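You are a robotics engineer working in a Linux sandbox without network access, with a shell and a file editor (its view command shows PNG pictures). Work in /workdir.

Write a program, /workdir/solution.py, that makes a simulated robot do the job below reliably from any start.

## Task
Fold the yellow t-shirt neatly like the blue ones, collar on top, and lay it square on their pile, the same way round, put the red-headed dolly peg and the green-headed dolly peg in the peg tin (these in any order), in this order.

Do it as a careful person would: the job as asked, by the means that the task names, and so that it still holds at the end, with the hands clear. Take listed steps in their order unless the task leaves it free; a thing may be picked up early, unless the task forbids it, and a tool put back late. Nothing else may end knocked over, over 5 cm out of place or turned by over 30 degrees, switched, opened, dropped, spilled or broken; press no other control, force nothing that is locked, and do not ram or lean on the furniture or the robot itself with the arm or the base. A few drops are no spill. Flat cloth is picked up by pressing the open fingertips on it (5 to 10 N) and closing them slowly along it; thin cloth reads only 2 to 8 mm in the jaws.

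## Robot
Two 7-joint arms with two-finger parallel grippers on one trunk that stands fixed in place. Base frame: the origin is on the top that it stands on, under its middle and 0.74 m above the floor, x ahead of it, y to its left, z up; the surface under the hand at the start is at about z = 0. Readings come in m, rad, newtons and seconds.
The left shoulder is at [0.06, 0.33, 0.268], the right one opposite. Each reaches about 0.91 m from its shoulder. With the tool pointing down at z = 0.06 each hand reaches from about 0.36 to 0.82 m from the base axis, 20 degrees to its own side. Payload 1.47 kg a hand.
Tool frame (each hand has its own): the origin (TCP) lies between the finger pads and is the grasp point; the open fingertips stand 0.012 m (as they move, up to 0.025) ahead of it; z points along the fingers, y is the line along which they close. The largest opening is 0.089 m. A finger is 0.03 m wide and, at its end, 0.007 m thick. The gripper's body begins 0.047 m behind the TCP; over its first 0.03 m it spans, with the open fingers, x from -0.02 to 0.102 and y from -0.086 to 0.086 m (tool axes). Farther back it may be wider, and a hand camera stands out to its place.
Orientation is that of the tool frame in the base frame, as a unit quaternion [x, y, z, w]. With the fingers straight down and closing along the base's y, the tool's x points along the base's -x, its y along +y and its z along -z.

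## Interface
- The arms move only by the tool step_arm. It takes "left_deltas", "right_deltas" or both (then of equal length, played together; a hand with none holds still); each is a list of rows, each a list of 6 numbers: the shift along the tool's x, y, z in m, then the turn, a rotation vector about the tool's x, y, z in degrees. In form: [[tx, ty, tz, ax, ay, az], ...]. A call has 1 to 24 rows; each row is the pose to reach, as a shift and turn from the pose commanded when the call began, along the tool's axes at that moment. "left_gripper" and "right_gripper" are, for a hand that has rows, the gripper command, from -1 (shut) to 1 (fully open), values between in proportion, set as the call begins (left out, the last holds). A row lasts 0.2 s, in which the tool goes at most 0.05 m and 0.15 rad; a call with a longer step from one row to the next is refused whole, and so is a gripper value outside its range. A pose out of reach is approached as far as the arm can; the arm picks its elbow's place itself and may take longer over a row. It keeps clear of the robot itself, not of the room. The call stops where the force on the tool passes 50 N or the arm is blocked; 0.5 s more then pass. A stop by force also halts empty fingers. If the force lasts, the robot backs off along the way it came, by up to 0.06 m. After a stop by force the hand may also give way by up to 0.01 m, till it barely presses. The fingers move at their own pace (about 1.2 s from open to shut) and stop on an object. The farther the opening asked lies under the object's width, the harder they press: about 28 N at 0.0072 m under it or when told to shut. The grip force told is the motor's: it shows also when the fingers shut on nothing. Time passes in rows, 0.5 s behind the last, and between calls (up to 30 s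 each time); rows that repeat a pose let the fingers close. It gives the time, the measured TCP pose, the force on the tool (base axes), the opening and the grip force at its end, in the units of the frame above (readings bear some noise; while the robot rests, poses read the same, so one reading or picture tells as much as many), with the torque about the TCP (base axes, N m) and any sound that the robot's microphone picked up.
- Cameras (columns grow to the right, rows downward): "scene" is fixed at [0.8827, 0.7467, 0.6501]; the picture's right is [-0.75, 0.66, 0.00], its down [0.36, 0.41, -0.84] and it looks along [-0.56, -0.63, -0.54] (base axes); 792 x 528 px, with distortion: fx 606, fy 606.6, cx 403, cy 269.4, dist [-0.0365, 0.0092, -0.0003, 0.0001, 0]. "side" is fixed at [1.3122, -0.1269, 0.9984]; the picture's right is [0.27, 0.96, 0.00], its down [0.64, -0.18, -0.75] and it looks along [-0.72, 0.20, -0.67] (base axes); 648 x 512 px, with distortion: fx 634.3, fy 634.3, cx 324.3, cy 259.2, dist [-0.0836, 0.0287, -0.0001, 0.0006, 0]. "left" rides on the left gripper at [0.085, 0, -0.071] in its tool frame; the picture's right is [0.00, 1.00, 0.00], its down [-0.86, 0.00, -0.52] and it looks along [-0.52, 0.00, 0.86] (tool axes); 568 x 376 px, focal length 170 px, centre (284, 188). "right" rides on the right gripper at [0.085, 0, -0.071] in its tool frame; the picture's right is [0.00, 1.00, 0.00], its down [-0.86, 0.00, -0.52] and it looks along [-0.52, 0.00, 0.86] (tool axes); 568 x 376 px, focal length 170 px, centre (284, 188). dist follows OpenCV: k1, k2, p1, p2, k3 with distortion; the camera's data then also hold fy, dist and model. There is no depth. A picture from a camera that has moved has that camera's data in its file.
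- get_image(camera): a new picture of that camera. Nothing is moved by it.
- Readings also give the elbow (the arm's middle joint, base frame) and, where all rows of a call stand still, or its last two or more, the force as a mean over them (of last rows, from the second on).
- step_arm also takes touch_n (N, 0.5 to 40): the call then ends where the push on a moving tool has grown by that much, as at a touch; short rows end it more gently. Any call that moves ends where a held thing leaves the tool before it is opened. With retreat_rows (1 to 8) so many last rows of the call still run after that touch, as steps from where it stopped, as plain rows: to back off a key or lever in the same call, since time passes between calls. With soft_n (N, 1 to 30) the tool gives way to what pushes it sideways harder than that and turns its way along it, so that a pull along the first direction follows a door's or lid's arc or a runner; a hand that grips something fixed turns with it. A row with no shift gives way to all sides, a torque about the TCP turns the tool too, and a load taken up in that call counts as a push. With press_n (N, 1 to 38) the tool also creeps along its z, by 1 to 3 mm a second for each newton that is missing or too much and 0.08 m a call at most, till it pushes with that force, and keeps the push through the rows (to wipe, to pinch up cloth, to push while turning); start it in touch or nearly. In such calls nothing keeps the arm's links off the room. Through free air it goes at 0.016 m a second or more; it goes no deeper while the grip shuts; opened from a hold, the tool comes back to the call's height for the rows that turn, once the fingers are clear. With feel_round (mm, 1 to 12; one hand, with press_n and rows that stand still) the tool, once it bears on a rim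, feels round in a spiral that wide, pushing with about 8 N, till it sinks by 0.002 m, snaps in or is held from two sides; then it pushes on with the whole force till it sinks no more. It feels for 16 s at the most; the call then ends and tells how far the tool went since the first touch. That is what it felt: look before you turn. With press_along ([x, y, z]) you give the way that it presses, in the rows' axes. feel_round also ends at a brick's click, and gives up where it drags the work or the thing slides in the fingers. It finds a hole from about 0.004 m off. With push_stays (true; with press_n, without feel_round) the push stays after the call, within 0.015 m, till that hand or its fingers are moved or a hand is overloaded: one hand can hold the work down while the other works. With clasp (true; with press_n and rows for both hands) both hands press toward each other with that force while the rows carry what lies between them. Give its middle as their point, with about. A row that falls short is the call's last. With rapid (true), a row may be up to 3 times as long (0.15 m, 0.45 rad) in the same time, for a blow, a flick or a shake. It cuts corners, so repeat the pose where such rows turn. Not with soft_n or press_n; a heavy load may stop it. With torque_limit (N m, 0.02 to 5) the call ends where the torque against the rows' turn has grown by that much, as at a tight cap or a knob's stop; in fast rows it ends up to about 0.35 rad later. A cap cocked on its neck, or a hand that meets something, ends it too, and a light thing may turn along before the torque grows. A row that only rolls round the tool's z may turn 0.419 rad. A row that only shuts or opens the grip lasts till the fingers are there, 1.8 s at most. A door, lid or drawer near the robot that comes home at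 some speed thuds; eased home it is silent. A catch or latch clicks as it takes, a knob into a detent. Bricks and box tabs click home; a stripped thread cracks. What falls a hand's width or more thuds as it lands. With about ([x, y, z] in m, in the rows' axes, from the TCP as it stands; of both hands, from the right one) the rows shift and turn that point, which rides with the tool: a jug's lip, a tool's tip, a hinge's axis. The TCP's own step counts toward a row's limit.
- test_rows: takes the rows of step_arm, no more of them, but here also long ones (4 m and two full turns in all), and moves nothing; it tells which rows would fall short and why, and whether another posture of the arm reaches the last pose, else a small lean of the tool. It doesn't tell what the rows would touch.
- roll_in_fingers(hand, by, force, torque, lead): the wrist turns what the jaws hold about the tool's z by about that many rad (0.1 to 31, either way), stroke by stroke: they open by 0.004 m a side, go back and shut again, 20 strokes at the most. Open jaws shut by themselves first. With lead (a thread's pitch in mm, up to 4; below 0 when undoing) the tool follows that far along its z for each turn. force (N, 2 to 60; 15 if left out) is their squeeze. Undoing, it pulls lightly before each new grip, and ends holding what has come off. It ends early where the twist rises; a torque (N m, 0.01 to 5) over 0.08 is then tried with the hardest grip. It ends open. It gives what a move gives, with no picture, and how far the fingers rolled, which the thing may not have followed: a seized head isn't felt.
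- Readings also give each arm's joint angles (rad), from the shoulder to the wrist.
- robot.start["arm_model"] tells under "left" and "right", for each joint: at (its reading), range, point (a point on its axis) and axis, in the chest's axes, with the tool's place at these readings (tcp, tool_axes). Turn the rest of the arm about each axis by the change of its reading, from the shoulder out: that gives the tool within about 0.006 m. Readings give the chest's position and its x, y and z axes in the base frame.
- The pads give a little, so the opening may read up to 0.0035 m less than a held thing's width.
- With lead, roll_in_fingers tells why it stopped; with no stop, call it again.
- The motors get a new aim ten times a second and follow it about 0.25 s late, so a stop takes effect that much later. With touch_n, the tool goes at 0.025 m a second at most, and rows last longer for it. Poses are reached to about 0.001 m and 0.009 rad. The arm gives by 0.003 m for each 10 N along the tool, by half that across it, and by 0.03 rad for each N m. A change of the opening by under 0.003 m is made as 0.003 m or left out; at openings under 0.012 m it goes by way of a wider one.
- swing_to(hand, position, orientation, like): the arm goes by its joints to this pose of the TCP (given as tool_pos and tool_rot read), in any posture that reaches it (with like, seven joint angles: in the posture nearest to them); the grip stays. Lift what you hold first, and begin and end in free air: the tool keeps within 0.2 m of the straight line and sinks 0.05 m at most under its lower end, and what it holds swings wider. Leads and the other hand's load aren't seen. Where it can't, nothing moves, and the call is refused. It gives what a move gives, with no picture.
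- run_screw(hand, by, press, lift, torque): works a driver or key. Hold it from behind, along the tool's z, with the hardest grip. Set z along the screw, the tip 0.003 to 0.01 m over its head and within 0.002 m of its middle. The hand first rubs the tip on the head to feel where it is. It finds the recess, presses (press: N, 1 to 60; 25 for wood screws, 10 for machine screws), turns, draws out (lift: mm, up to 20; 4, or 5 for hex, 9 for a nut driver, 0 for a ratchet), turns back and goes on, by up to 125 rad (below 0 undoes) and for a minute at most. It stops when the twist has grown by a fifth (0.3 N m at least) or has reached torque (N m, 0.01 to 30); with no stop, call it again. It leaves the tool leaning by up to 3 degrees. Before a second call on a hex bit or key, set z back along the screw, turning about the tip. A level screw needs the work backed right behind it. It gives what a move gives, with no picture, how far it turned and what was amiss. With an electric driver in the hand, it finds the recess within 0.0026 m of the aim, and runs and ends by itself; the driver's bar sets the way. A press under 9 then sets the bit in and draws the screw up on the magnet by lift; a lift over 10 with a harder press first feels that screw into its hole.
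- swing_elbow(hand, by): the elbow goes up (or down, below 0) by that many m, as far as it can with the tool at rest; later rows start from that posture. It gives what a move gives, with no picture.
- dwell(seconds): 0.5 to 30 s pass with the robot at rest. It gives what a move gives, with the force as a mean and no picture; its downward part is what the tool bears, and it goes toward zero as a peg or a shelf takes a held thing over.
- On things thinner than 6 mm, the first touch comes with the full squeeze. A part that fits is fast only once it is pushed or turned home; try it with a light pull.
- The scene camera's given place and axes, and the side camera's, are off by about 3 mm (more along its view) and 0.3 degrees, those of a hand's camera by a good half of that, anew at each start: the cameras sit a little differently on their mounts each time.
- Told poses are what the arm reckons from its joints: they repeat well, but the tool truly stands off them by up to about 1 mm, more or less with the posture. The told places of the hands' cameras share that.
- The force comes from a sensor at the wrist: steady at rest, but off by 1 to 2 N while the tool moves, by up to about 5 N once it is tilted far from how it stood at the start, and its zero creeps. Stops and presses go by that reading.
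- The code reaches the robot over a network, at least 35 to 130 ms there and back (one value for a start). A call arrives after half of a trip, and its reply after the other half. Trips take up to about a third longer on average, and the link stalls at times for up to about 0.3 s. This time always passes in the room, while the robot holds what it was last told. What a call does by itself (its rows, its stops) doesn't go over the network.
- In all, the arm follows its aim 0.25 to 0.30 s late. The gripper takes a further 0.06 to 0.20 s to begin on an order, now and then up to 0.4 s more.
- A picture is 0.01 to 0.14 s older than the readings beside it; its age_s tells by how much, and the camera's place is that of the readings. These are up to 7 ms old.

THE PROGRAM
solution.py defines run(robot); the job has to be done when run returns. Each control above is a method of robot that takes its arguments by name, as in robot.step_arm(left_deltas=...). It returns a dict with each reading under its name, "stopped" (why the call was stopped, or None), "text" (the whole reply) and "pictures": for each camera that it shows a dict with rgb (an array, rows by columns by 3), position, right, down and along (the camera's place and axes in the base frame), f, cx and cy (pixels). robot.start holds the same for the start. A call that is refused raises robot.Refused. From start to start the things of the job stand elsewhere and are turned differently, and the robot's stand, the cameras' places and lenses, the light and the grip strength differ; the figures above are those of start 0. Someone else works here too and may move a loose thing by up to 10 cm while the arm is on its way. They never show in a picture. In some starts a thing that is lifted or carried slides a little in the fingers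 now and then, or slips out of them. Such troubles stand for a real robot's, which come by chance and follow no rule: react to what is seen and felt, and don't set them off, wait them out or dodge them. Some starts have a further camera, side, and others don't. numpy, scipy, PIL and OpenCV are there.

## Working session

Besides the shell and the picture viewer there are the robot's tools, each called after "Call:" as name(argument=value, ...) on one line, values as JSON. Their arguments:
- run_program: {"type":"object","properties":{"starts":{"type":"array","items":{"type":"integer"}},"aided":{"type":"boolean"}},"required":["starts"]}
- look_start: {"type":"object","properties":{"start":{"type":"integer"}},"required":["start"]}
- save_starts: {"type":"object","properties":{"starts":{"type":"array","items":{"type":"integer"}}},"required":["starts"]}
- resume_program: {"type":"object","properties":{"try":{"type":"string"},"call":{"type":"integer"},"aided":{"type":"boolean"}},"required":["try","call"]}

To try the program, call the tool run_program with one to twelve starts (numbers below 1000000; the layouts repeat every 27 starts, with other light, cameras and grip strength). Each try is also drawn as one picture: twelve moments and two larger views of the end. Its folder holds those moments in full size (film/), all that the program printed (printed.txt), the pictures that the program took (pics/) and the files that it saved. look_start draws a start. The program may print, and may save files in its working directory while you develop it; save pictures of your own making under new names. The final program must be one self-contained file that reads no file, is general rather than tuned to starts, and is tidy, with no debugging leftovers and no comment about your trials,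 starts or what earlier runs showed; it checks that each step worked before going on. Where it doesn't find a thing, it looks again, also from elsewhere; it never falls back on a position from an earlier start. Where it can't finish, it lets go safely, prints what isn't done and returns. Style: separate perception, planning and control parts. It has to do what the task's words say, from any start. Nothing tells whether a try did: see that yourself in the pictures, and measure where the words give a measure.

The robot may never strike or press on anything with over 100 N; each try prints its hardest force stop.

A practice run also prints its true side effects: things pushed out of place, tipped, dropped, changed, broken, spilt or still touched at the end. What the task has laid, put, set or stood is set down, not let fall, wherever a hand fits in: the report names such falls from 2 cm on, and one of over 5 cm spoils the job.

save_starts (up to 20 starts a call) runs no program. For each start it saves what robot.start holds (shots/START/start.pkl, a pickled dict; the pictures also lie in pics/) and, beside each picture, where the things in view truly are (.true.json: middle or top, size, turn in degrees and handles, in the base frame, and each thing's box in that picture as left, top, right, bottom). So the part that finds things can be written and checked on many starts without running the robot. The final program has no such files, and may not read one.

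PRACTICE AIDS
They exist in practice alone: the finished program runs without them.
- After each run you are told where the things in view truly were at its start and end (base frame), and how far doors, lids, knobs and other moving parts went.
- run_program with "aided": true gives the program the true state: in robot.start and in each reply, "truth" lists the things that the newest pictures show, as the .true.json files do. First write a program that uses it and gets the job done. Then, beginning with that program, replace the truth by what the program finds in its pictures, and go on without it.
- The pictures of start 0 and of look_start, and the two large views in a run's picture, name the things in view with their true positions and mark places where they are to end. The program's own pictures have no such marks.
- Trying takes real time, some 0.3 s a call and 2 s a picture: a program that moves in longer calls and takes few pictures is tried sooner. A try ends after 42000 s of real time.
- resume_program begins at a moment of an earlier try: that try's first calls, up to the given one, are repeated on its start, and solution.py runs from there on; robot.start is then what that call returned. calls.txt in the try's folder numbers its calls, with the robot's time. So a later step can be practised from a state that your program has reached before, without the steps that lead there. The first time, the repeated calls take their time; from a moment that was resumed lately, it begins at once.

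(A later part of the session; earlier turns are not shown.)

```bash
cd /workdir; cat src/1_geometry.py src/2_perception.py
```

```text
"""Fold the yellow t-shirt, lay it on the pile of blue ones, then put both dolly pegs in the tin.

The shirt is stretched out by its sleeves, laid flat on its front by its hem, folded in from both
sides and then in half, and turned and carried to the pile with both hands.

Lengths are metres in the base frame, angles are degrees. A pose is the array
[x, y, z, yaw, lean_x, lean_y]: the tool turned by yaw about the vertical and then tipped from
straight down, so that its fingers point along the lean. The fingers close across the yaw, and the
hand's camera sits on the side opposite to it.
"""
from dataclasses import dataclass

import cv2
import numpy as np
from scipy import ndimage, stats
from scipy.spatial.transform import Rotation

HANDS = ('left', 'right')
SHOULDER = {'left': np.array([0.06, 0.33, 0.268]), 'right': np.array([0.06, -0.33, 0.268])}
AHEAD = np.array([1.0, 0.0])
FULL_OPENING = 0.089
FINGERTIP = 0.025  # how far the nearly shut fingertips stand ahead of the tool's origin

SHIRT_LENGTH, SHIRT_WIDTH, COLLAR_WIDTH = 0.437, 0.32, 0.104
PILE_TOP, PILE_AREA = 0.05, 0.041
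TIN_LENGTH, TIN_WIDTH, TIN_RIM, TIN_FLOOR = 0.125, 0.085, 0.053, 0.012
PEG_LENGTH, PEG_WIDTH, PEG_HEIGHT = 0.09, 0.016, 0.016
PEG_COLOURS = ('red', 'green')


class Trouble(Exception):
    """A step did not work out."""


# ======================================================================================= geometry

def unit(vector):
    return np.asarray(vector, float) / np.linalg.norm(vector)


def heading(vector):
    return float(np.degrees(np.arctan2(vector[1], vector[0])))


def direction(angle):
    return np.array([np.cos(np.radians(angle)), np.sin(np.radians(angle))])


def left_of(vector):
    return np.array([-vector[1], vector[0]])


def near_angle(angle, reference, period=360):
    """The equivalent of an angle that lies nearest to the reference."""
    return reference + (angle - reference + period / 2) % period - period / 2


@dataclass
class Box:
    """A level rectangle; its length runs along the axis."""
    centre: np.ndarray
    axis: np.ndarray
    length: float
    width: float

    def at(self, along, across=0.0):
        return self.centre + along * self.axis + across * left_of(self.axis)

    def local(self, points):
        return (points - self.centre) @ np.array([self.axis, left_of(self.axis)]).T

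    def distance(self, points):
        """Distance from the outline, negative inside."""
        beyond = np.abs(self.local(points)) - [self.length / 2, self.width / 2]
        return np.linalg.norm(np.maximum(beyond, 0), axis=-1) + np.minimum(beyond.max(axis=-1), 0)


def pose(xy, z, yaw, lean=(0, 0)):
    return np.array([xy[0], xy[1], z, yaw, lean[0], lean[1]], float)


def shifted(start, xy=(0, 0), z=0.0):
    return start + pose(xy, z, 0)


def lean_rotation(lean):
    return Rotation.from_rotvec([lean[1], -lean[0], 0], degrees=True)


def orientation(tool):
    fingers_down = Rotation.from_euler('y', 180, degrees=True)
    return lean_rotation(tool[4:]) * Rotation.from_euler('z', tool[3], degrees=True) * fingers_down


def bearing(hand, xy):
    return heading(xy[:2] - SHOULDER[hand][:2])


# ===================================================================================== perception

class TopView:
    """A hand camera's picture laid onto a level plane.

    red and blue are log ratios to green, light is log green. All three are taken relative to the
    table top in the same picture, which cancels exposure and colour cast.
    """

    def __init__(self, picture, height, around=None, radius=0.15, cell=0.002):
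        low, high = ((0.0, -0.65), (0.85, 0.8)) if around is None else (around - radius, around + radius)
        self.cell = cell
        self.points = np.dstack(np.meshgrid(np.arange(low[0], high[0], cell),
                                            np.arange(low[1], high[1], cell), indexing='ij'))
        rays = np.dstack([self.points, np.full(self.points.shape[:2], height)]) - picture['position']
        depth = np.maximum(rays @ picture['along'], 1e-6)
        column = (picture['f'] * (rays @ picture['right']) / depth + picture['cx']).astype('f4')
        row = (picture['f'] * (rays @ picture['down']) / depth + picture['cy']).astype('f4')
        rows, columns = picture['rgb'].shape[:2]
        self.seen = (column >= 0) & (column <= columns - 1) & (row >= 0) & (row <= rows - 1)
        colours = cv2.remap(self._relative_colours(picture['rgb']), column, row, cv2.INTER_LINEAR)
        self.red, self.blue, self.light = np.moveaxis(colours, -1, 0)

    @staticmethod
    def _relative_colours(rgb):
        red, green, blue = np.moveaxis(np.log(cv2.GaussianBlur(rgb.astype('f4'), (0, 0), 0.7) + 4), -1, 0)
        colours = np.dstack([red - green, blue - green, green])
        sample = colours[::3, ::3].reshape(-1, 3)
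        table = sample[(sample[:, 0] < -0.15) & (sample[:, 1] < 0.06) & (sample[:, 1] > -0.3)]
        if len(table) < 100:
            raise Trouble('the table top is not in view')
        return colours - np.median(table, axis=0)

    def bare_table(self):
        return self.seen & (np.abs(self.red) < 0.19) & (np.abs(self.blue) < 0.16)

    def plain_ground(self):
        """1 where there is neither wood nor wicker, yellow cloth or floor."""
        return (self.seen & (self.red - self.blue < 0.5)).astype(float)

    def sample(self, layer, points):
        index = (points - self.points[0, 0]) / self.cell
        return ndimage.map_coordinates(layer, np.moveaxis(index, -1, 0), order=1)


def opened(mask, size):
    return cv2.morphologyEx(mask.astype('u1'), cv2.MORPH_OPEN, np.ones((size, size), 'u1')) > 0


def grown(mask, size):
    return cv2.dilate(mask.astype('u1'), np.ones((size, size), 'u1')) > 0


def blobs(view, mask, smallest, largest=np.inf):
    """The connected parts of a mask within a range of areas, largest first."""
    _, labels, sizes, _ = cv2.connectedComponentsWithStats(mask.astype('u1'))
    areas = sizes[1:, cv2.CC_STAT_AREA] * view.cell ** 2
    return [labels == index + 1 for index in np.argsort(-areas) if smallest <= areas[index] <= largest]


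def extent(points, origin, way, half_width=0.012):
    """How far the points reach from the origin in a narrow lane along the given way."""
    along, across = Box(origin, way, 0, 0).local(points).T
    lane = along[np.abs(across) < half_width]
    return float(np.percentile(lane, 99.5)) if len(lane) else 0.0


def fit_edge(points, origin, way, span):
    """The distance from the origin of the edge that faces the given way, and the angle it is turned by."""
    lanes = np.linspace(-span / 2, span / 2, 9)
    reach = [extent(points, origin + lane * left_of(way), way, span / 16) for lane in lanes]
    slope, offset = stats.siegelslopes(reach, lanes)
    return offset, -np.degrees(np.arctan(slope))


def fit_box(points, axis, spread=30):
    """The rectangle that the points fill, spurs left out; its axis is within the spread of the given one."""
    sample = points[::max(1, len(points) // 3000) | 1]

    def box_at(angle):
        frame = Box(np.zeros(2), direction(angle), 0, 0)
        low, high = np.percentile(frame.local(sample), [1.5, 98.5], axis=0)
        return Box(frame.at(*(low + high) / 2), frame.axis, *(high - low) / 0.97)

    boxes = (box_at(heading(axis) + turn) for turn in np.arange(-spread, spread + 1, 3))
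    box = min(boxes, key=lambda box: box.length * box.width)
    turns = [fit_edge(points, box.centre, side * left_of(box.axis), 0.7 * box.length)[1] for side in (1, -1)]
    return box_at(heading(box.axis) + np.clip(np.mean(turns), -6, 6))


def extreme(points, way):
    reach = points @ way
    return points[reach > reach.max() - 0.002].mean(axis=0)


@dataclass
class Cloth:
    """The yellow shirt's footprint, and the middle of the print on its front if that shows."""
    points: np.ndarray
    area: float
    print_at: np.ndarray


def cloth_mask(view):
    cores = blobs(view, opened((view.blue < -0.41) & (view.red > 0.25), 5), 0.004)
    if not cores:
        return np.zeros_like(view.seen)
    fringe = grown(cores[0], 5) & (view.blue < -0.33)
    return ndimage.binary_fill_holes(cores[0] | fringe)


def find_cloth(picture, height):
    view = TopView(picture, height)
    mask = cloth_mask(view)
    if not mask.any():
        return None
    prints = blobs(view, mask & (view.red > 0.9), 0.001)
    return Cloth(view.points[mask], mask.sum() * view.cell ** 2, view.points[prints[0]].mean(axis=0) if prints else None)


def corner_at(cloth, tip):
    """A corner of the footprint and the way that it points."""
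    corner = cloth.points[np.linalg.norm(cloth.points - tip, axis=1) < 0.028]
    return tip, unit(tip - corner.mean(axis=0))


def find_tips(cloth):
    """The two corners of a heap that lie farthest apart, the right or near one first."""
    hull = cv2.convexHull(cloth.points.astype('f4'))[:, 0].astype(float)
    spans = np.linalg.norm(hull[:, None] - hull[None], axis=-1)
    ends = hull[list(np.unravel_index(spans.argmax(), spans.shape))]
    return [corner_at(cloth, tip) for tip in sorted(ends, key=sum)]


def find_hem(cloth):
    """The straight edge far from the robot, as a box of no length that faces outward, or None."""
    far = cloth.points[cloth.points[:, 0] > cloth.points[:, 0].max() - 0.1]
    left, right = extreme(far, direction(45)), extreme(far, direction(-45))
    width = np.linalg.norm(left - right)
    if not 0.14 < width < SHIRT_WIDTH + 0.03:
        return None
    middle, outward = (left + right) / 2, -left_of(left - right) / width
    bulge, turn = fit_edge(cloth.points, middle - 0.05 * outward, outward, 0.8 * width)
    if abs(bulge - 0.05) > 0.02 or abs(turn) > 10 or abs(heading(outward)) > 25:
        return None
    return Box(middle, outward, 0, width)


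def find_body(cloth):
    """The shirt at full length on its front, as a box along its middle from collar to hem, or None."""
    hem = find_hem(cloth)
    if hem is None or cloth.print_at is not None:
        return None
    offset, turn = fit_edge(cloth.points, hem.at(-0.05), hem.axis, 0.8 * hem.width)
    hem = Box(hem.at(offset - 0.05), direction(heading(hem.axis) + turn), 0, hem.width)
    local = hem.local(cloth.points)
    top = local[local[:, 0] < local[:, 0].min() + 0.04]
    collar = np.array([top[:, 0].min(), top[:, 1].mean()])
    halves = [top[side * (top[:, 1] - collar[1]) > 0.015] for side in (1, -1)]
    if all(len(half) for half in halves):
        left, right = (extreme(half, -AHEAD) for half in halves)
        if abs(left[1] - right[1] - COLLAR_WIDTH) < 0.025:
            collar = (left + right) / 2
    if abs(collar[0] + SHIRT_LENGTH) > 0.035:
        return None
    return Box(hem.at(collar[0] / 2, collar[1]), hem.axis, -collar[0], hem.width)


def side_reach(cloth, body, side):
    """How far the cloth reaches out from the body's middle line, at several places from shoulder to hem."""
    places = np.linspace(0.05 - body.length / 2, body.length / 2 - 0.02, 14)
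    return np.array([extent(cloth.points, body.at(along), side * left_of(body.axis)) for along in places])


def find_packet(cloth):
    """The folded shirt, front up, its axis running from the collar to the fold, or None."""
    if cloth.print_at is None:
        return None
    box = fit_box(cloth.points, cloth.print_at - cloth.points.mean(axis=0))
    if not (0.17 < box.length < 0.28 and 0.15 < box.width < 0.24 and cloth.area > 0.85 * box.length * box.width):
        return None
    fold, _ = fit_edge(cloth.points, box.centre, box.axis, 0.75 * box.width)
    collar = np.mean([extent(cloth.points, box.at(0, side * COLLAR_WIDTH / 2), -box.axis, 0.02) for side in (1, -1)])
    return Box(box.at((fold - collar) / 2), box.axis, fold + collar, box.width)


def find_room(picture):
    """The x of the table's far edge, and points of what stands on the table besides the shirt."""
    view = TopView(picture, 0.0)
    x, y = np.moveaxis(view.points, -1, 0)
    clear = opened(view.bare_table(), 3) | grown(cloth_mask(view), 9)
    end = x[:, 0][(clear & (np.abs(y) < 0.2)).sum(axis=1) * view.cell > 0.15].max()
    taken = opened(view.seen & ~clear, 4) & (x > 0.18) & (x < end - 0.012)
    return end + 0.012, view.points[taken & grown(~taken, 3)]


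def find_free_table(picture):
    """Points on the bare table, with their distances from everything else."""
    view = TopView(picture, 0.0, cell=0.004)
    free = ~opened(~view.bare_table(), 2)
    return view.points[free], ndimage.distance_transform_edt(free)[free] * view.cell


def find_pile(picture):
    """The top blue shirt, its axis running from the collar to the fold."""
    view = TopView(picture, PILE_TOP - 0.01)
    blue = opened((view.blue - view.red > 0.25) & (view.blue > 0.1), 5)
    for mask in blobs(view, blue, 0.75 * PILE_AREA, 1.4 * PILE_AREA):
        points = view.points[ndimage.binary_fill_holes(mask)]
        box = fit_box(points, AHEAD, 45)
        if box.width > box.length:
            box = fit_box(points, left_of(box.axis), 3)
        if len(points) * view.cell ** 2 < 0.85 * box.length * box.width or box.length > 1.5 * box.width:
            continue
        along = box.local(points)[:, 0]
        if (along > along.max() - 0.018).sum() < (along < along.min() + 0.018).sum():
            box.axis, along = -box.axis, -along
        # The thin collar points and the rounded sides read a little small.
        collar, fold = along.min() - 0.008, np.percentile(along, 99.7) + 0.002
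        return Box(box.at((collar + fold) / 2), box.axis, fold - collar, box.width + 0.007)
    return None


def tin_silhouette(tin, camera):
    """What the tin covers in the plane of its rim, the outer walls that face the camera included."""
    half, nadir = np.array([tin.length, tin.width]) / 2, tin.local(camera[:2])
    shrink = (camera[2] - TIN_RIM) / (camera[2] - TIN_FLOOR)
    low = np.minimum(-half, nadir - (half + nadir) * shrink)
    high = np.maximum(half, nadir + (half - nadir) * shrink)
    return Box(tin.at(*(low + high) / 2), tin.axis, *(high - low))


def find_tin(picture, near=None):
    """The tin, found by its pale outline round a warm-coloured floor."""
    view = TopView(picture, TIN_RIM, near, radius=0.2, cell=0.003)
    pale = np.clip(2 - np.abs(view.red - 0.33) / 0.13, 0, 1) * np.clip(2 - np.abs(view.blue - 0.05) / 0.13, 0, 1)
    shine = (pale * np.clip(view.light + 0.9, 0, 1.6)).astype('f4')
    warm = (np.clip((view.red - view.blue - 0.14) / 0.1, 0, 1) * (view.blue > -0.3) * (view.red < 0.7)).astype('f4')
    offsets = np.dstack(np.meshgrid(*[np.arange(-31, 32) * view.cell] * 2, indexing='ij'))

    def match(guess, angle):
        outline = tin_silhouette(Box(guess, direction(angle), TIN_LENGTH, TIN_WIDTH), picture['position'])
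        depth = outline.distance(guess + offsets)
        rim, outside, inside = (np.exp(-((depth - at) / 0.0025) ** 2) for at in (-0.003, 0.004, -0.025))
        scores = (cv2.filter2D(shine, -1, (rim / rim.sum() - outside / outside.sum()).astype('f4'))
                  * cv2.filter2D(warm, -1, (inside / inside.sum()).astype('f4')))
        return scores.max(), angle, view.points[np.unravel_index(scores.argmax(), scores.shape)]

    centre = np.asarray(picture['position'][:2]) if near is None else near
    _, angle, centre = max(match(centre, angle) for angle in range(0, 180, 12))
    score, angle, centre = max(match(centre, angle + step) for step in range(-6, 7, 2))
    return Box(centre, direction(angle), TIN_LENGTH, TIN_WIDTH) if score > 0.15 else None


def find_heads(view, colour):
    """The places of small balls of a peg head's colour that have plain ground round them."""
    mask = view.red > 0.8 if colour == 'red' else (view.red < -0.1) & (view.red + view.blue < -0.22)
    _, _, sizes, middles = cv2.connectedComponentsWithStats(mask.astype('u1'))
    areas = sizes[:, cv2.CC_STAT_AREA] * view.cell ** 2
    heads = view.points[0, 0] + middles[(areas > 3e-5) & (areas < 6e-4), ::-1] * view.cell
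    ring = 0.018 * direction(np.arange(0, 360, 20)).T
    return heads[view.sample(view.plain_ground(), heads[:, None] + ring).mean(axis=1) > 0.5]


def find_peg(picture, colour, near=None):
    """The peg with a head of this colour: a wooden bar on plain ground. Its axis points to the head."""
    view = TopView(picture, PEG_HEIGHT, near, radius=0.16, cell=0.002 if near is None else 0.001)
    wood = np.clip((view.red - view.blue - 0.3) / 0.2, 0, 1) * (view.blue > -0.38) * (view.red < 0.8)
    ground = view.plain_ground()
    angles = np.radians(np.arange(0, 360, 3))[:, None, None]
    back = np.linspace(0.012, 0.074, 14)[:, None]

    def share(layer, head, *sides):
        x = head[0] - back * np.cos(angles) - np.array(sides) * np.sin(angles)
        y = head[1] - back * np.sin(angles) + np.array(sides) * np.cos(angles)
        return view.sample(layer, np.stack([x, y], axis=-1)).mean(axis=(1, 2))

    best, found = 0.3, None
    for head in find_heads(view, colour):
        scores = share(wood, head, -0.005, 0, 0.005) * share(ground, head, -0.018) * share(ground, head, 0.018)
        if scores.max() > best:
            best, axis = scores.max(), direction(np.degrees(angles.flat[scores.argmax()]))
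            found = Box(head - (PEG_LENGTH - PEG_WIDTH) / 2 * axis, axis, PEG_LENGTH, PEG_WIDTH)
    if found is None:
        return None
    body = view.points[(wood > 0.5) & (found.distance(view.points) < 0.007)]
    slope, offset = np.polyfit(*found.local(body).T, 1)
    return Box(found.at(0, offset), unit(found.at(1, slope) - found.at(0, 0)), PEG_LENGTH, PEG_WIDTH)


def heads_in_tin(picture, tin):
    """Where the heads of the pegs in the tin lie, by colour."""
    view = TopView(picture, TIN_FLOOR + PEG_WIDTH / 2, tin.centre, radius=0.1, cell=0.001)
    return {colour: head for colour in PEG_COLOURS for head in find_heads(view, colour) if tin.distance(head) < 0}
```

```bash
cd /workdir; cat src/3_planning.py src/4_control.py
```

```text
# ======================================================================================= planning
# Heights here are those of the fingertips. A way maps each hand that moves to its list of poses.

NARROW, MEDIUM, WIDE = 0.03, 0.035, 0.04  # openings for pinching cloth
PEG_OPENING = 0.028
PINCH_HEIGHT = 0.006
PEG_CARRY_HEIGHT = TIN_RIM + 0.022
GRIP_SPAN = 0.14  # between the hands on the shoulders


def finger_axis(lean):
    tip = np.radians(np.hypot(*lean))
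    return np.append(np.radians(lean) * np.sinc(tip / np.pi), -np.cos(tip))


def tips_at(xy, z, yaw, lean=(0, 0)):
    """The pose that puts the fingertips at a place."""
    return pose(xy, z, yaw, lean) - np.append(FINGERTIP * finger_axis(lean), [0, 0, 0])


def tips_of(tool):
    return tool[:3] + FINGERTIP * finger_axis(tool[4:])


def strain(hand, tool):
    """How far the wrist would lie outside the range that the arm covers well; 0 within it."""
    fingers = finger_axis(tool[4:])
    flange = tool[:3] - 0.247 * fingers - SHOULDER[hand]
    outward = flange * [1, 1, 0]
    span = np.linalg.norm(flange - 0.076 * unit(outward - (outward @ fingers) * fingers))
    return max(span - 0.638, 0.148 - span, 0.165 - np.linalg.norm(outward), 0.0)


def easiest(hand, options):
    """The first of the poses that is within reach, or else the one that is nearest to it."""
    tried = []
    for tool in options:
        tried.append(tool)
        if strain(hand, tool) == 0:
            return tool
    return min(tried, key=lambda tool: strain(hand, tool))


def reaching(hand, xy, z, yaw, lean=(0, 0)):
    """Fingertips at a place, leaned from or toward the shoulder as far as the arm's reach asks for."""
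    outward = direction(bearing(hand, xy))
    radial = np.dot(lean, outward)
    sideways = lean - radial * outward
    is_far = np.linalg.norm(xy - SHOULDER[hand][:2]) > 0.45
    leans = np.arange(radial, 66, 1.5) if is_far else np.arange(radial, -36, -1.5)
    fade = 15 if is_far else np.inf
    return easiest(hand, (tips_at(xy, z, yaw, tip * outward + sideways * max(0, 1 - abs(tip - radial) / fade))
                          for tip in leans))


def pinching(hand, xy, yaw, tip=0, surface=0.0):
    """A pose just over flat cloth. It only tips about the line of closing, so that both fingers bear."""
    tips = sorted(range(-25, 23), key=lambda other: abs(other - tip))
    return easiest(hand, (tips_at(xy, surface + PINCH_HEIGHT + 0.015 * abs(np.sin(np.radians(tip))), yaw,
                                  tip * direction(yaw)) for tip in tips))


def usable_yaw(hand, xy, yaw):
    """The yaw, or the opposite one if that is needed to keep the wrist's last joint off its stop."""
    return yaw if 25 < (yaw - bearing(hand, xy)) % 360 < 335 else yaw + 180


def overhead(hand, xy, wide=False):
    """A pose from which the hand's camera looks down on a place."""
    return reaching(hand, xy - 0.03 * AHEAD, 0.335 if wide else 0.25, 180, (15 if wide else 22, 0))


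def as_way(moments):
    """Turns a list of simultaneous poses into a way."""
    return {hand: [moment[hand] for moment in moments] for hand in moments[0]}


def plan_hem_place(table_end, obstacles):
    """Where the middle of the hem goes so that the flat shirt is clear of things and well within reach."""
    def merit(hem):
        body = Box(hem - SHIRT_LENGTH / 2 * AHEAD, AHEAD, SHIRT_LENGTH, SHIRT_WIDTH)
        sleeves = Box(hem - [0.31, 0.012], AHEAD, 0.17, 0.455)  # with room for the hand on the basket's side
        clearance = min(box.distance(obstacles).min(initial=0.02) for box in (body, sleeves))
        grips = [pinching('right', hem - [0.335, 0.185], 180), pinching('left', hem - [0.025, 0.15], 180)]
        cramp = sum(strain(hand, grip) + 0.0003 * np.hypot(*grip[4:]) for hand, grip in zip(HANDS[::-1], grips))
        return clearance - cramp - max(0.0, hem[0] + 0.04 - table_end) - 0.05 * abs(hem[1] + 0.04)

    return max((np.array([x, y]) for x in (0.53, 0.545, 0.56) for y in np.arange(-0.12, 0.041, 0.01)), key=merit)


def plan_sleeve_grip(hand, tip, outward):
    """A pinch on a corner that sticks out of the heap, and the pose from which the hand slides in."""
    depth, turn, run_up = (0.038, 180, 0.05) if hand == 'left' else (VARIANT['depth'], VARIANT['turn'], 0.005)
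    xy = tip - depth * outward
    grip = pinching(hand, xy, usable_yaw(hand, xy, heading(outward) + turn))
    return grip, shifted(grip, run_up * outward, 0.014)


def is_cramped(grip, obstacles):
    """Whether the right hand lacks the room for a grip, so near to its shoulder, the trunk or the basket."""
    return (strain('right', grip) > 0 or np.linalg.norm(grip[:2]) < 0.15
            or np.linalg.norm(obstacles - grip[:2], axis=1).min(initial=1) < 0.085)


def side_by_side(x, y, z, span, yaws=(180, 180), lean=(0, 0)):
    return {hand: reaching(hand, np.array([x, y + side * span / 2]), z, yaw, lean)
            for hand, side, yaw in zip(HANDS, (1, -1), yaws)}


def plan_lay_by_sleeves(y, span, table_end, yaws):
    """Lowers the hanging shirt toward the robot, so that it lands on its front with the hem far."""
    back = max(0.0, 0.53 - table_end)
    profile = ((0.585, 0.305, 15, 0), (0.535, 0.245, 10, 0), (0.33, 0.075, 0, 0), (0.24, 0.045, 0, 0.06))
    return as_way([side_by_side(x - back, y, z, span - slack, yaws, (lean, 0)) for x, z, lean, slack in profile])


def plan_hem_grips(hem, inset):
    return {hand: pinching(hand, hem.at(-0.017, side * (hem.width / 2 - inset)), heading(hem.axis) + 180)
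            for hand, side in zip(HANDS, (1, -1))}


def plan_lay_by_hem(hem, span):
    """Lowers the shirt that hangs by its hem away from the robot, so that the collar lands near."""
    profile = ((0.43, 0.405), (0.39, 0.355), (0.09, 0.065), (0.02, 0.01))
    return as_way([side_by_side(hem[0] - back, hem[1], z, span) for back, z in profile])


def turn_over(start, end, low):
    """Share of the way, place and height along which a flap is turned over without being pulled."""
    radius = np.linalg.norm(end - start) / 2
    profile = ((0.2, 0.55, 0.004), (0.5, 0.87, 0.007), (0.8, 0.52, 0.014), (1, 0, 0.02), (1, 0, low))
    return [(share, start + share * (end - start), rise * radius + extra) for share, rise, extra in profile]


def plan_side_fold(cloth, body, side, half_width, table_end):
    """Grips on the sleeve and the hem of one side (1 is left), and the way that folds them in."""
    outward = side * left_of(body.axis)
    hem_inset = max(0.024, body.at(body.length / 2)[0] - table_end + 0.025)
    places = (0.1 - body.length / 2, body.length / 2 - hem_inset)
    grips, way = {}, {}
    for hand, along in zip(HANDS[::side], places):
        middle = body.at(along)
        grip = extent(cloth.points, middle, outward) - NARROW / 2 + 0.004
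        flap = max(grip - NARROW / 2 - half_width, 0.012)
        start, end = middle + grip * outward, middle + (half_width - flap + 0.016) * outward
        grips[hand] = pinching(hand, start, heading(body.axis) + 180)
        way[hand] = [tips_at(xy, z, grips[hand][3], grips[hand][4:]) for _, xy, z in turn_over(start, end, 0.016)]
    return grips, way


def plan_half_fold(cloth, body, length):
    """Grips on both shoulders, and the way that lays them over the hem for a packet of this length."""
    lanes = {hand: body.at(0, side * GRIP_SPAN / 2) for hand, side in zip(HANDS, (1, -1))}
    depth = np.mean([extent(cloth.points, lane, -body.axis) for lane in lanes.values()]) - MEDIUM / 2 + 0.003
    tail = body.length / 2 - depth + MEDIUM / 2
    end = 2 * length - body.length / 2 - tail + 0.01
    # The jaws lie along the slope of the shoulders; the hands lean alike, to keep clear of each other.
    yaws = {'left': heading(body.axis) + 250, 'right': heading(body.axis) + 110}
    grips = {'right': pinching('right', lanes['right'] - depth * body.axis, yaws['right'], 4)}
    grips['left'] = pinching('left', lanes['left'] - depth * body.axis, yaws['left'],
                             max(4, 2 - grips['right'][4:] @ direction(yaws['right'])))
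    way = {}
    for hand, side in zip(HANDS, (1, -1)):
        way[hand] = []
        for share, xy, z in turn_over(lanes[hand] - depth * body.axis, lanes[hand] + end * body.axis, 0.014):
            yaw = yaws[hand] + 40 * side * share
            tip = (1 - share) * grips[hand][4:] @ direction(yaws[hand]) + 6 * share
            way[hand].append(reaching(hand, xy, z, yaw, tip * direction(yaw) - 15 * max(0, 2 * share - 1) * body.axis))
    return grips, way


class Carry:
    """Takes the packet by its open end with both hands, lets it hang, turns it and lays it down again."""

    LAY = ((0, 0.225), (0.03, 0.185), (0.3, 0.15), (0.65, 0.09), (0.93, 0.03), (1, 0.015))

    def __init__(self, packet, under_length, target, surface):
        self.packet, self.target, self.surface = packet, target, surface
        self.start = heading(-packet.axis)
        self.turn = near_angle(heading(-target.axis) - self.start, 45)
        self.sense = 1 if self.turn > -45 else -1
        self.left_side = 1 if direction(self.start + self.turn / 2)[0] > 0 else -1
        self.hang = min(under_length - 0.008, packet.length - 0.034)
        self.high = 0.27 + 0.6 * surface

    def places(self, middle, collar):
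        """For each hand its place, yaw and tip. They lean apart, the one whose camera faces the other more so."""
        sides = zip(HANDS, (self.left_side, -self.left_side))
        return [(hand, middle + side * (GRIP_SPAN / 2 - 0.004) * direction(collar + 90), collar + 90 * self.sense,
                 -21 if side == self.sense else 12) for hand, side in sides]

    def pair(self, middle, z, collar):
        apart = 15 * abs(direction(collar)[1]) * min(1, z / 0.225)
        return {hand: reaching(hand, xy, z, yaw, tip * direction(yaw) + [0, apart if hand == 'right' else -apart])
                for hand, xy, yaw, tip in self.places(middle, collar)}

    def within_reach(self, middle, z, collar):
        """The pair at that place, or as much short of it along the packet as the arms' reach asks for."""
        for short in np.arange(0, 0.1, 0.004):
            poses = self.pair(middle + short * direction(collar), z, collar)
            if not any(strain(hand, tool) for hand, tool in poses.items()):
                break
        return poses

    def grips(self):
        middle = self.packet.at(self.packet.length / 2 - self.hang)
        return {hand: pinching(hand, xy, yaw, tip) for hand, xy, yaw, tip in self.places(middle, self.start)}

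    def lift(self):
        return as_way([self.pair(self.packet.at(self.packet.length / 2 - share * self.hang), z, self.start)
                       for share, z in ((0.86, 0.072), (0.5, 0.172), (0.28, self.high))])

    def cross(self):
        start = self.packet.at(self.packet.length / 2 - 0.28 * self.hang)
        end = self.target.at(self.target.length / 2 - 0.008)
        haste = 1.5 if np.linalg.norm(end - start) > 0.3 else 1
        return as_way([self.within_reach(start + share * (end - start), self.high,
                                         self.start + self.turn * min(1, haste * share))
                       for share in np.linspace(0, 1, 7)[1:]])

    def lay(self):
        start = self.target.length / 2 - 0.008
        return as_way([self.within_reach(self.target.at(start - share * (self.hang - 0.014)), self.surface + z,
                                         self.start + self.turn) for share, z in self.LAY])


def misfit(packet, pile):
    """How far the packet's corners lie from where they should at the worst, and the shift that centres it."""
    corners = np.array([packet.at(end * packet.length / 2, side * packet.width / 2)
                        for end in (1, -1) for side in (1, -1)])
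    beyond = np.abs(pile.local(corners)) - [pile.length / 2, pile.width / 2]
    return np.abs(beyond + 0.004).max(), pile.centre - packet.centre


def plan_tug(cloth, packet, shift):
    """A pinch on the edge that leads when the packet on the pile is shifted, and the way that pulls it."""
    edges = (packet.axis, -packet.axis, left_of(packet.axis), -left_of(packet.axis))
    outward = max(edges, key=lambda edge: edge @ shift)
    xy = packet.centre + (extent(cloth.points, packet.centre, outward) - NARROW / 2) * outward
    grip = pinching('left', xy, near_angle(heading(outward) + 90, 135, 180), surface=PILE_TOP + 0.008)
    pull = shift - 0.004 * outward
    return {'left': grip}, {'left': [shifted(grip, z=0.008), shifted(grip, pull, 0.008), shifted(grip, pull, 0.003)]}


def over_peg(peg, z):
    """The left hand across a peg, its camera turned away from the pile."""
    xy = peg.at(0.003)
    return reaching('left', xy, z, usable_yaw('left', xy, near_angle(heading(peg.axis), 115, 180)))


def crowds_pile(peg, pile):
    """Whether the hand, taking this peg, would brush a shirt that lies on the pile."""
    knuckles = np.array([peg.at(along, across) for along in (-0.018, 0.018) for across in (-0.05, 0, 0.05)])
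    return pile.distance(knuckles).min() < 0.006


def plan_peg_rest(free, clearance, hem, pile, tin):
    """A place on the bare table near the tin where a peg is in nobody's way, or None."""
    reach = np.linalg.norm(free - SHOULDER['left'][:2], axis=1)
    good = (clearance > 0.052) & (reach > 0.23) & (reach < 0.62) & (pile.distance(free) > 0.08)
    good &= np.abs(free[:, 1] - hem[1]) > 0.3
    if not good.any():
        return None
    return Box(free[good][tin.distance(free[good]).argmin()], left_of(AHEAD), PEG_LENGTH, PEG_WIDTH)


def plan_peg_bed(tin, taken):
    """Where a peg goes in the tin: along it, beside the middle, away from a peg that lies there."""
    side = -np.sign(tin.local(taken[0])[1]) if taken else np.sign(left_of(tin.axis) @ (tin.centre - SHOULDER['left'][:2]))
    return Box(tin.at(0, 0.011 * side), tin.axis, PEG_LENGTH, PEG_WIDTH)


# ======================================================================================== control

class Arms:
    """Moves both arms through poses and reports what they hold."""

    def __init__(self, robot):
        self.robot = robot
        self.state = robot.start

    def pose(self, hand):
        position = np.array(self.state[hand + '_tool_pos'])
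        rotation = Rotation.from_quat(self.state[hand + '_tool_rot'])
        fingers = rotation.apply([0, 0, 1])
        lean = direction(heading(fingers)) * np.degrees(np.arccos(np.clip(-fingers[2], -1, 1)))
        yaw = heading((lean_rotation(lean).inv() * rotation).apply([-1, 0, 0]))
        last_joint = np.degrees(self.state[hand + '_joint angles'][6]) * (1 if hand == 'left' else -1)
        return pose(position, position[2], near_angle(yaw, bearing(hand, position) + 180 + last_joint), lean)

    def width(self, hand):
        return self.state[hand + '_width']

    def push(self, hand):
        return self.state[hand + '_contact_force'][2]

    def holds_cloth(self, hand):
        return 0.001 < self.width(hand) < 0.018

    def photo(self, hand):
        return self.robot.get_image(camera=hand)['pictures'][hand]

    def _step(self, rows, opening, **options):
        for hand, deltas in rows.items():
            options[hand + '_deltas'] = np.asarray(deltas, float).tolist()
            if opening is not None:
                options[hand + '_gripper'] = 2 * opening / FULL_OPENING - 1
        self.state = self.robot.step_arm(**options)
        return self.state['stopped']

    def _deltas(self, hand, poses):
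        """Rows from the commanded pose, which lies below the measured one while the hand presses."""
        start = self.pose(hand)
        if self.push(hand) > 3:
            start[2] -= 0.0004 * self.push(hand)
        back = orientation(start).inv()
        return [np.append(back.apply(tool[:3] - start[:3]), (back * orientation(tool)).as_rotvec(degrees=True))
                for tool in poses]

    def _rows(self, way, stride, turn):
        """Cuts a way into rows, equally many for all hands. Yaws go round the last joint's stop."""
        legs = {hand: [self.pose(hand)] + [pose(tool, tool[2], near_angle(tool[3], bearing(hand, tool) + 180), tool[4:])
                                           for tool in poses] for hand, poses in way.items()}
        rows = {hand: [] for hand in way}
        count = len(next(iter(way.values())))
        for leg, longest in enumerate(np.broadcast_to(stride, count)):
            moves = {hand: poses[leg + 1] - poses[leg] for hand, poses in legs.items()}
            parts = max(max(np.linalg.norm(move[:3]) / longest, 1.1 * np.radians(np.linalg.norm(move[3:])) / turn)
                        for move in moves.values())
            shares = np.linspace(0, 1, max(1, int(np.ceil(parts))) + 1)[1:]
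            for hand, move in moves.items():
                rows[hand] += [legs[hand][leg] + share * move for share in shares]
        return rows

    def move(self, way, stride=0.045, opening=None, **options):
        """Follows a way. Returns True if it ended early at a touch that was asked for."""
        way = {hand: poses if isinstance(poses, list) else [poses] for hand, poses in way.items()}
        turn = 0.4 if options.get('rapid') else 0.14
        while True:
            rows = self._rows(way, stride, turn)
            stopped = self._step({hand: self._deltas(hand, poses[:24]) for hand, poses in rows.items()},
                                 opening, **options)
            if stopped and 'touch_n' in options:
                return True
            if stopped:
                raise Trouble(stopped)
            # A call also ends at a row that falls short: go on with the rows after it.
            gaps = sum(np.linalg.norm((np.array(poses[:24]) - self.pose(hand)) * [1, 1, 1, 2e-3, 2e-3, 2e-3], axis=1)
                       for hand, poses in rows.items())
            done = len(gaps) if gaps[-1] < 0.012 * len(way) else gaps.argmin() + 2
            way = {hand: poses[done:] for hand, poses in rows.items()}
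            stride = np.max(stride)
            if not any(way.values()):
                break
        if gaps[-1] > 0.04:
            raise Trouble('a hand cannot reach its place')
        return False

    def travel(self, way, opening=None):
        self.move(way, 0.11, opening, rapid=True)

    def swing(self, hand, tool):
        """Goes to a pose in the arm's plain elbow-up posture."""
        side, turn = (1 if hand == 'left' else -1), bearing(hand, tool)
        like = [-side * np.radians(turn), -0.2, 0, 1.7, 0, 1.4, side * np.radians(near_angle(tool[3] - turn - 180, 0))]
        try:
            self.state = self.robot.swing_to(hand=hand, position=tool[:3].tolist(), like=[float(q) for q in like],
                                             orientation=orientation(tool).as_quat().tolist())
        except self.robot.Refused:
            self.move({hand: tool})

    def stay(self, hands, opening=None, **options):
        stopped = self._step({hand: np.zeros((3, 6)) for hand in hands}, opening, **options)
        if stopped:
            raise Trouble(stopped)

    def press(self, grips, opening, force, run_up=None):
        """Comes down on the given poses and presses the fingertips on what lies there."""
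        last = run_up or {hand: shifted(grip, z=0.03) for hand, grip in grips.items()}
        way = {hand: [shifted(last[hand], z=0.1), shifted(last[hand], z=0.04), last[hand], grips[hand]] for hand in grips}
        self.move(way, [0.1, 0.06, 0.04, 0.025], opening, rapid=True)
        for _ in range(3):
            self.stay(grips, press_n=force)
            if all(self.push(hand) > force - 3 for hand in grips):
                return
        raise Trouble('the fingertips found nothing to press on')

    def pinch(self, grips, opening, run_up=None):
        self.press(grips, opening, 7, run_up)
        self.stay(grips, opening=0)
        self.check_cloth(grips)

    def check_cloth(self, hands):
        if not all(self.holds_cloth(hand) for hand in hands):
            raise Trouble('the cloth is not in the jaws')

    def carry_cloth(self, way, stride=0.045, **options):
        self.move(way, stride, **options)
        self.check_cloth(way)

    def release(self, hands, opening, sweep=(0, 0)):
        """Opens, strokes the cloth's end flat along the sweep, and rises."""
        shifts = [(0, 0)] * 3 + [(1 / 3, 0), (2 / 3, 0), (1, 0)] * bool(np.any(sweep)) + [(1, 0.03), (1, 0.06), (1, 0.09)]
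        rows = {hand: self._deltas(hand, [shifted(self.pose(hand), np.multiply(sweep, share), rise)
                                          for share, rise in shifts]) for hand in hands}
        stopped = self._step(rows, opening)
        if stopped:
            raise Trouble(stopped)

    def let_go(self):
        """Sets down whatever is held, opens and rises."""
        holding = [hand for hand in HANDS if 0.001 < self.width(hand) < 0.024]
        if holding:
            down = {hand: shifted(self.pose(hand), z=0.015 - tips_of(self.pose(hand))[2]) for hand in holding}
            self.move({hand: shifted(tool, z=0.09) for hand, tool in down.items() if self.pose(hand)[2] > tool[2] + 0.09}
                      or {hand: self.pose(hand) for hand in holding})
            self.move(down, touch_n=4)
        self.release([hand for hand in HANDS if hand in holding or self.pose(hand)[2] < 0.15] or HANDS, MEDIUM)
```

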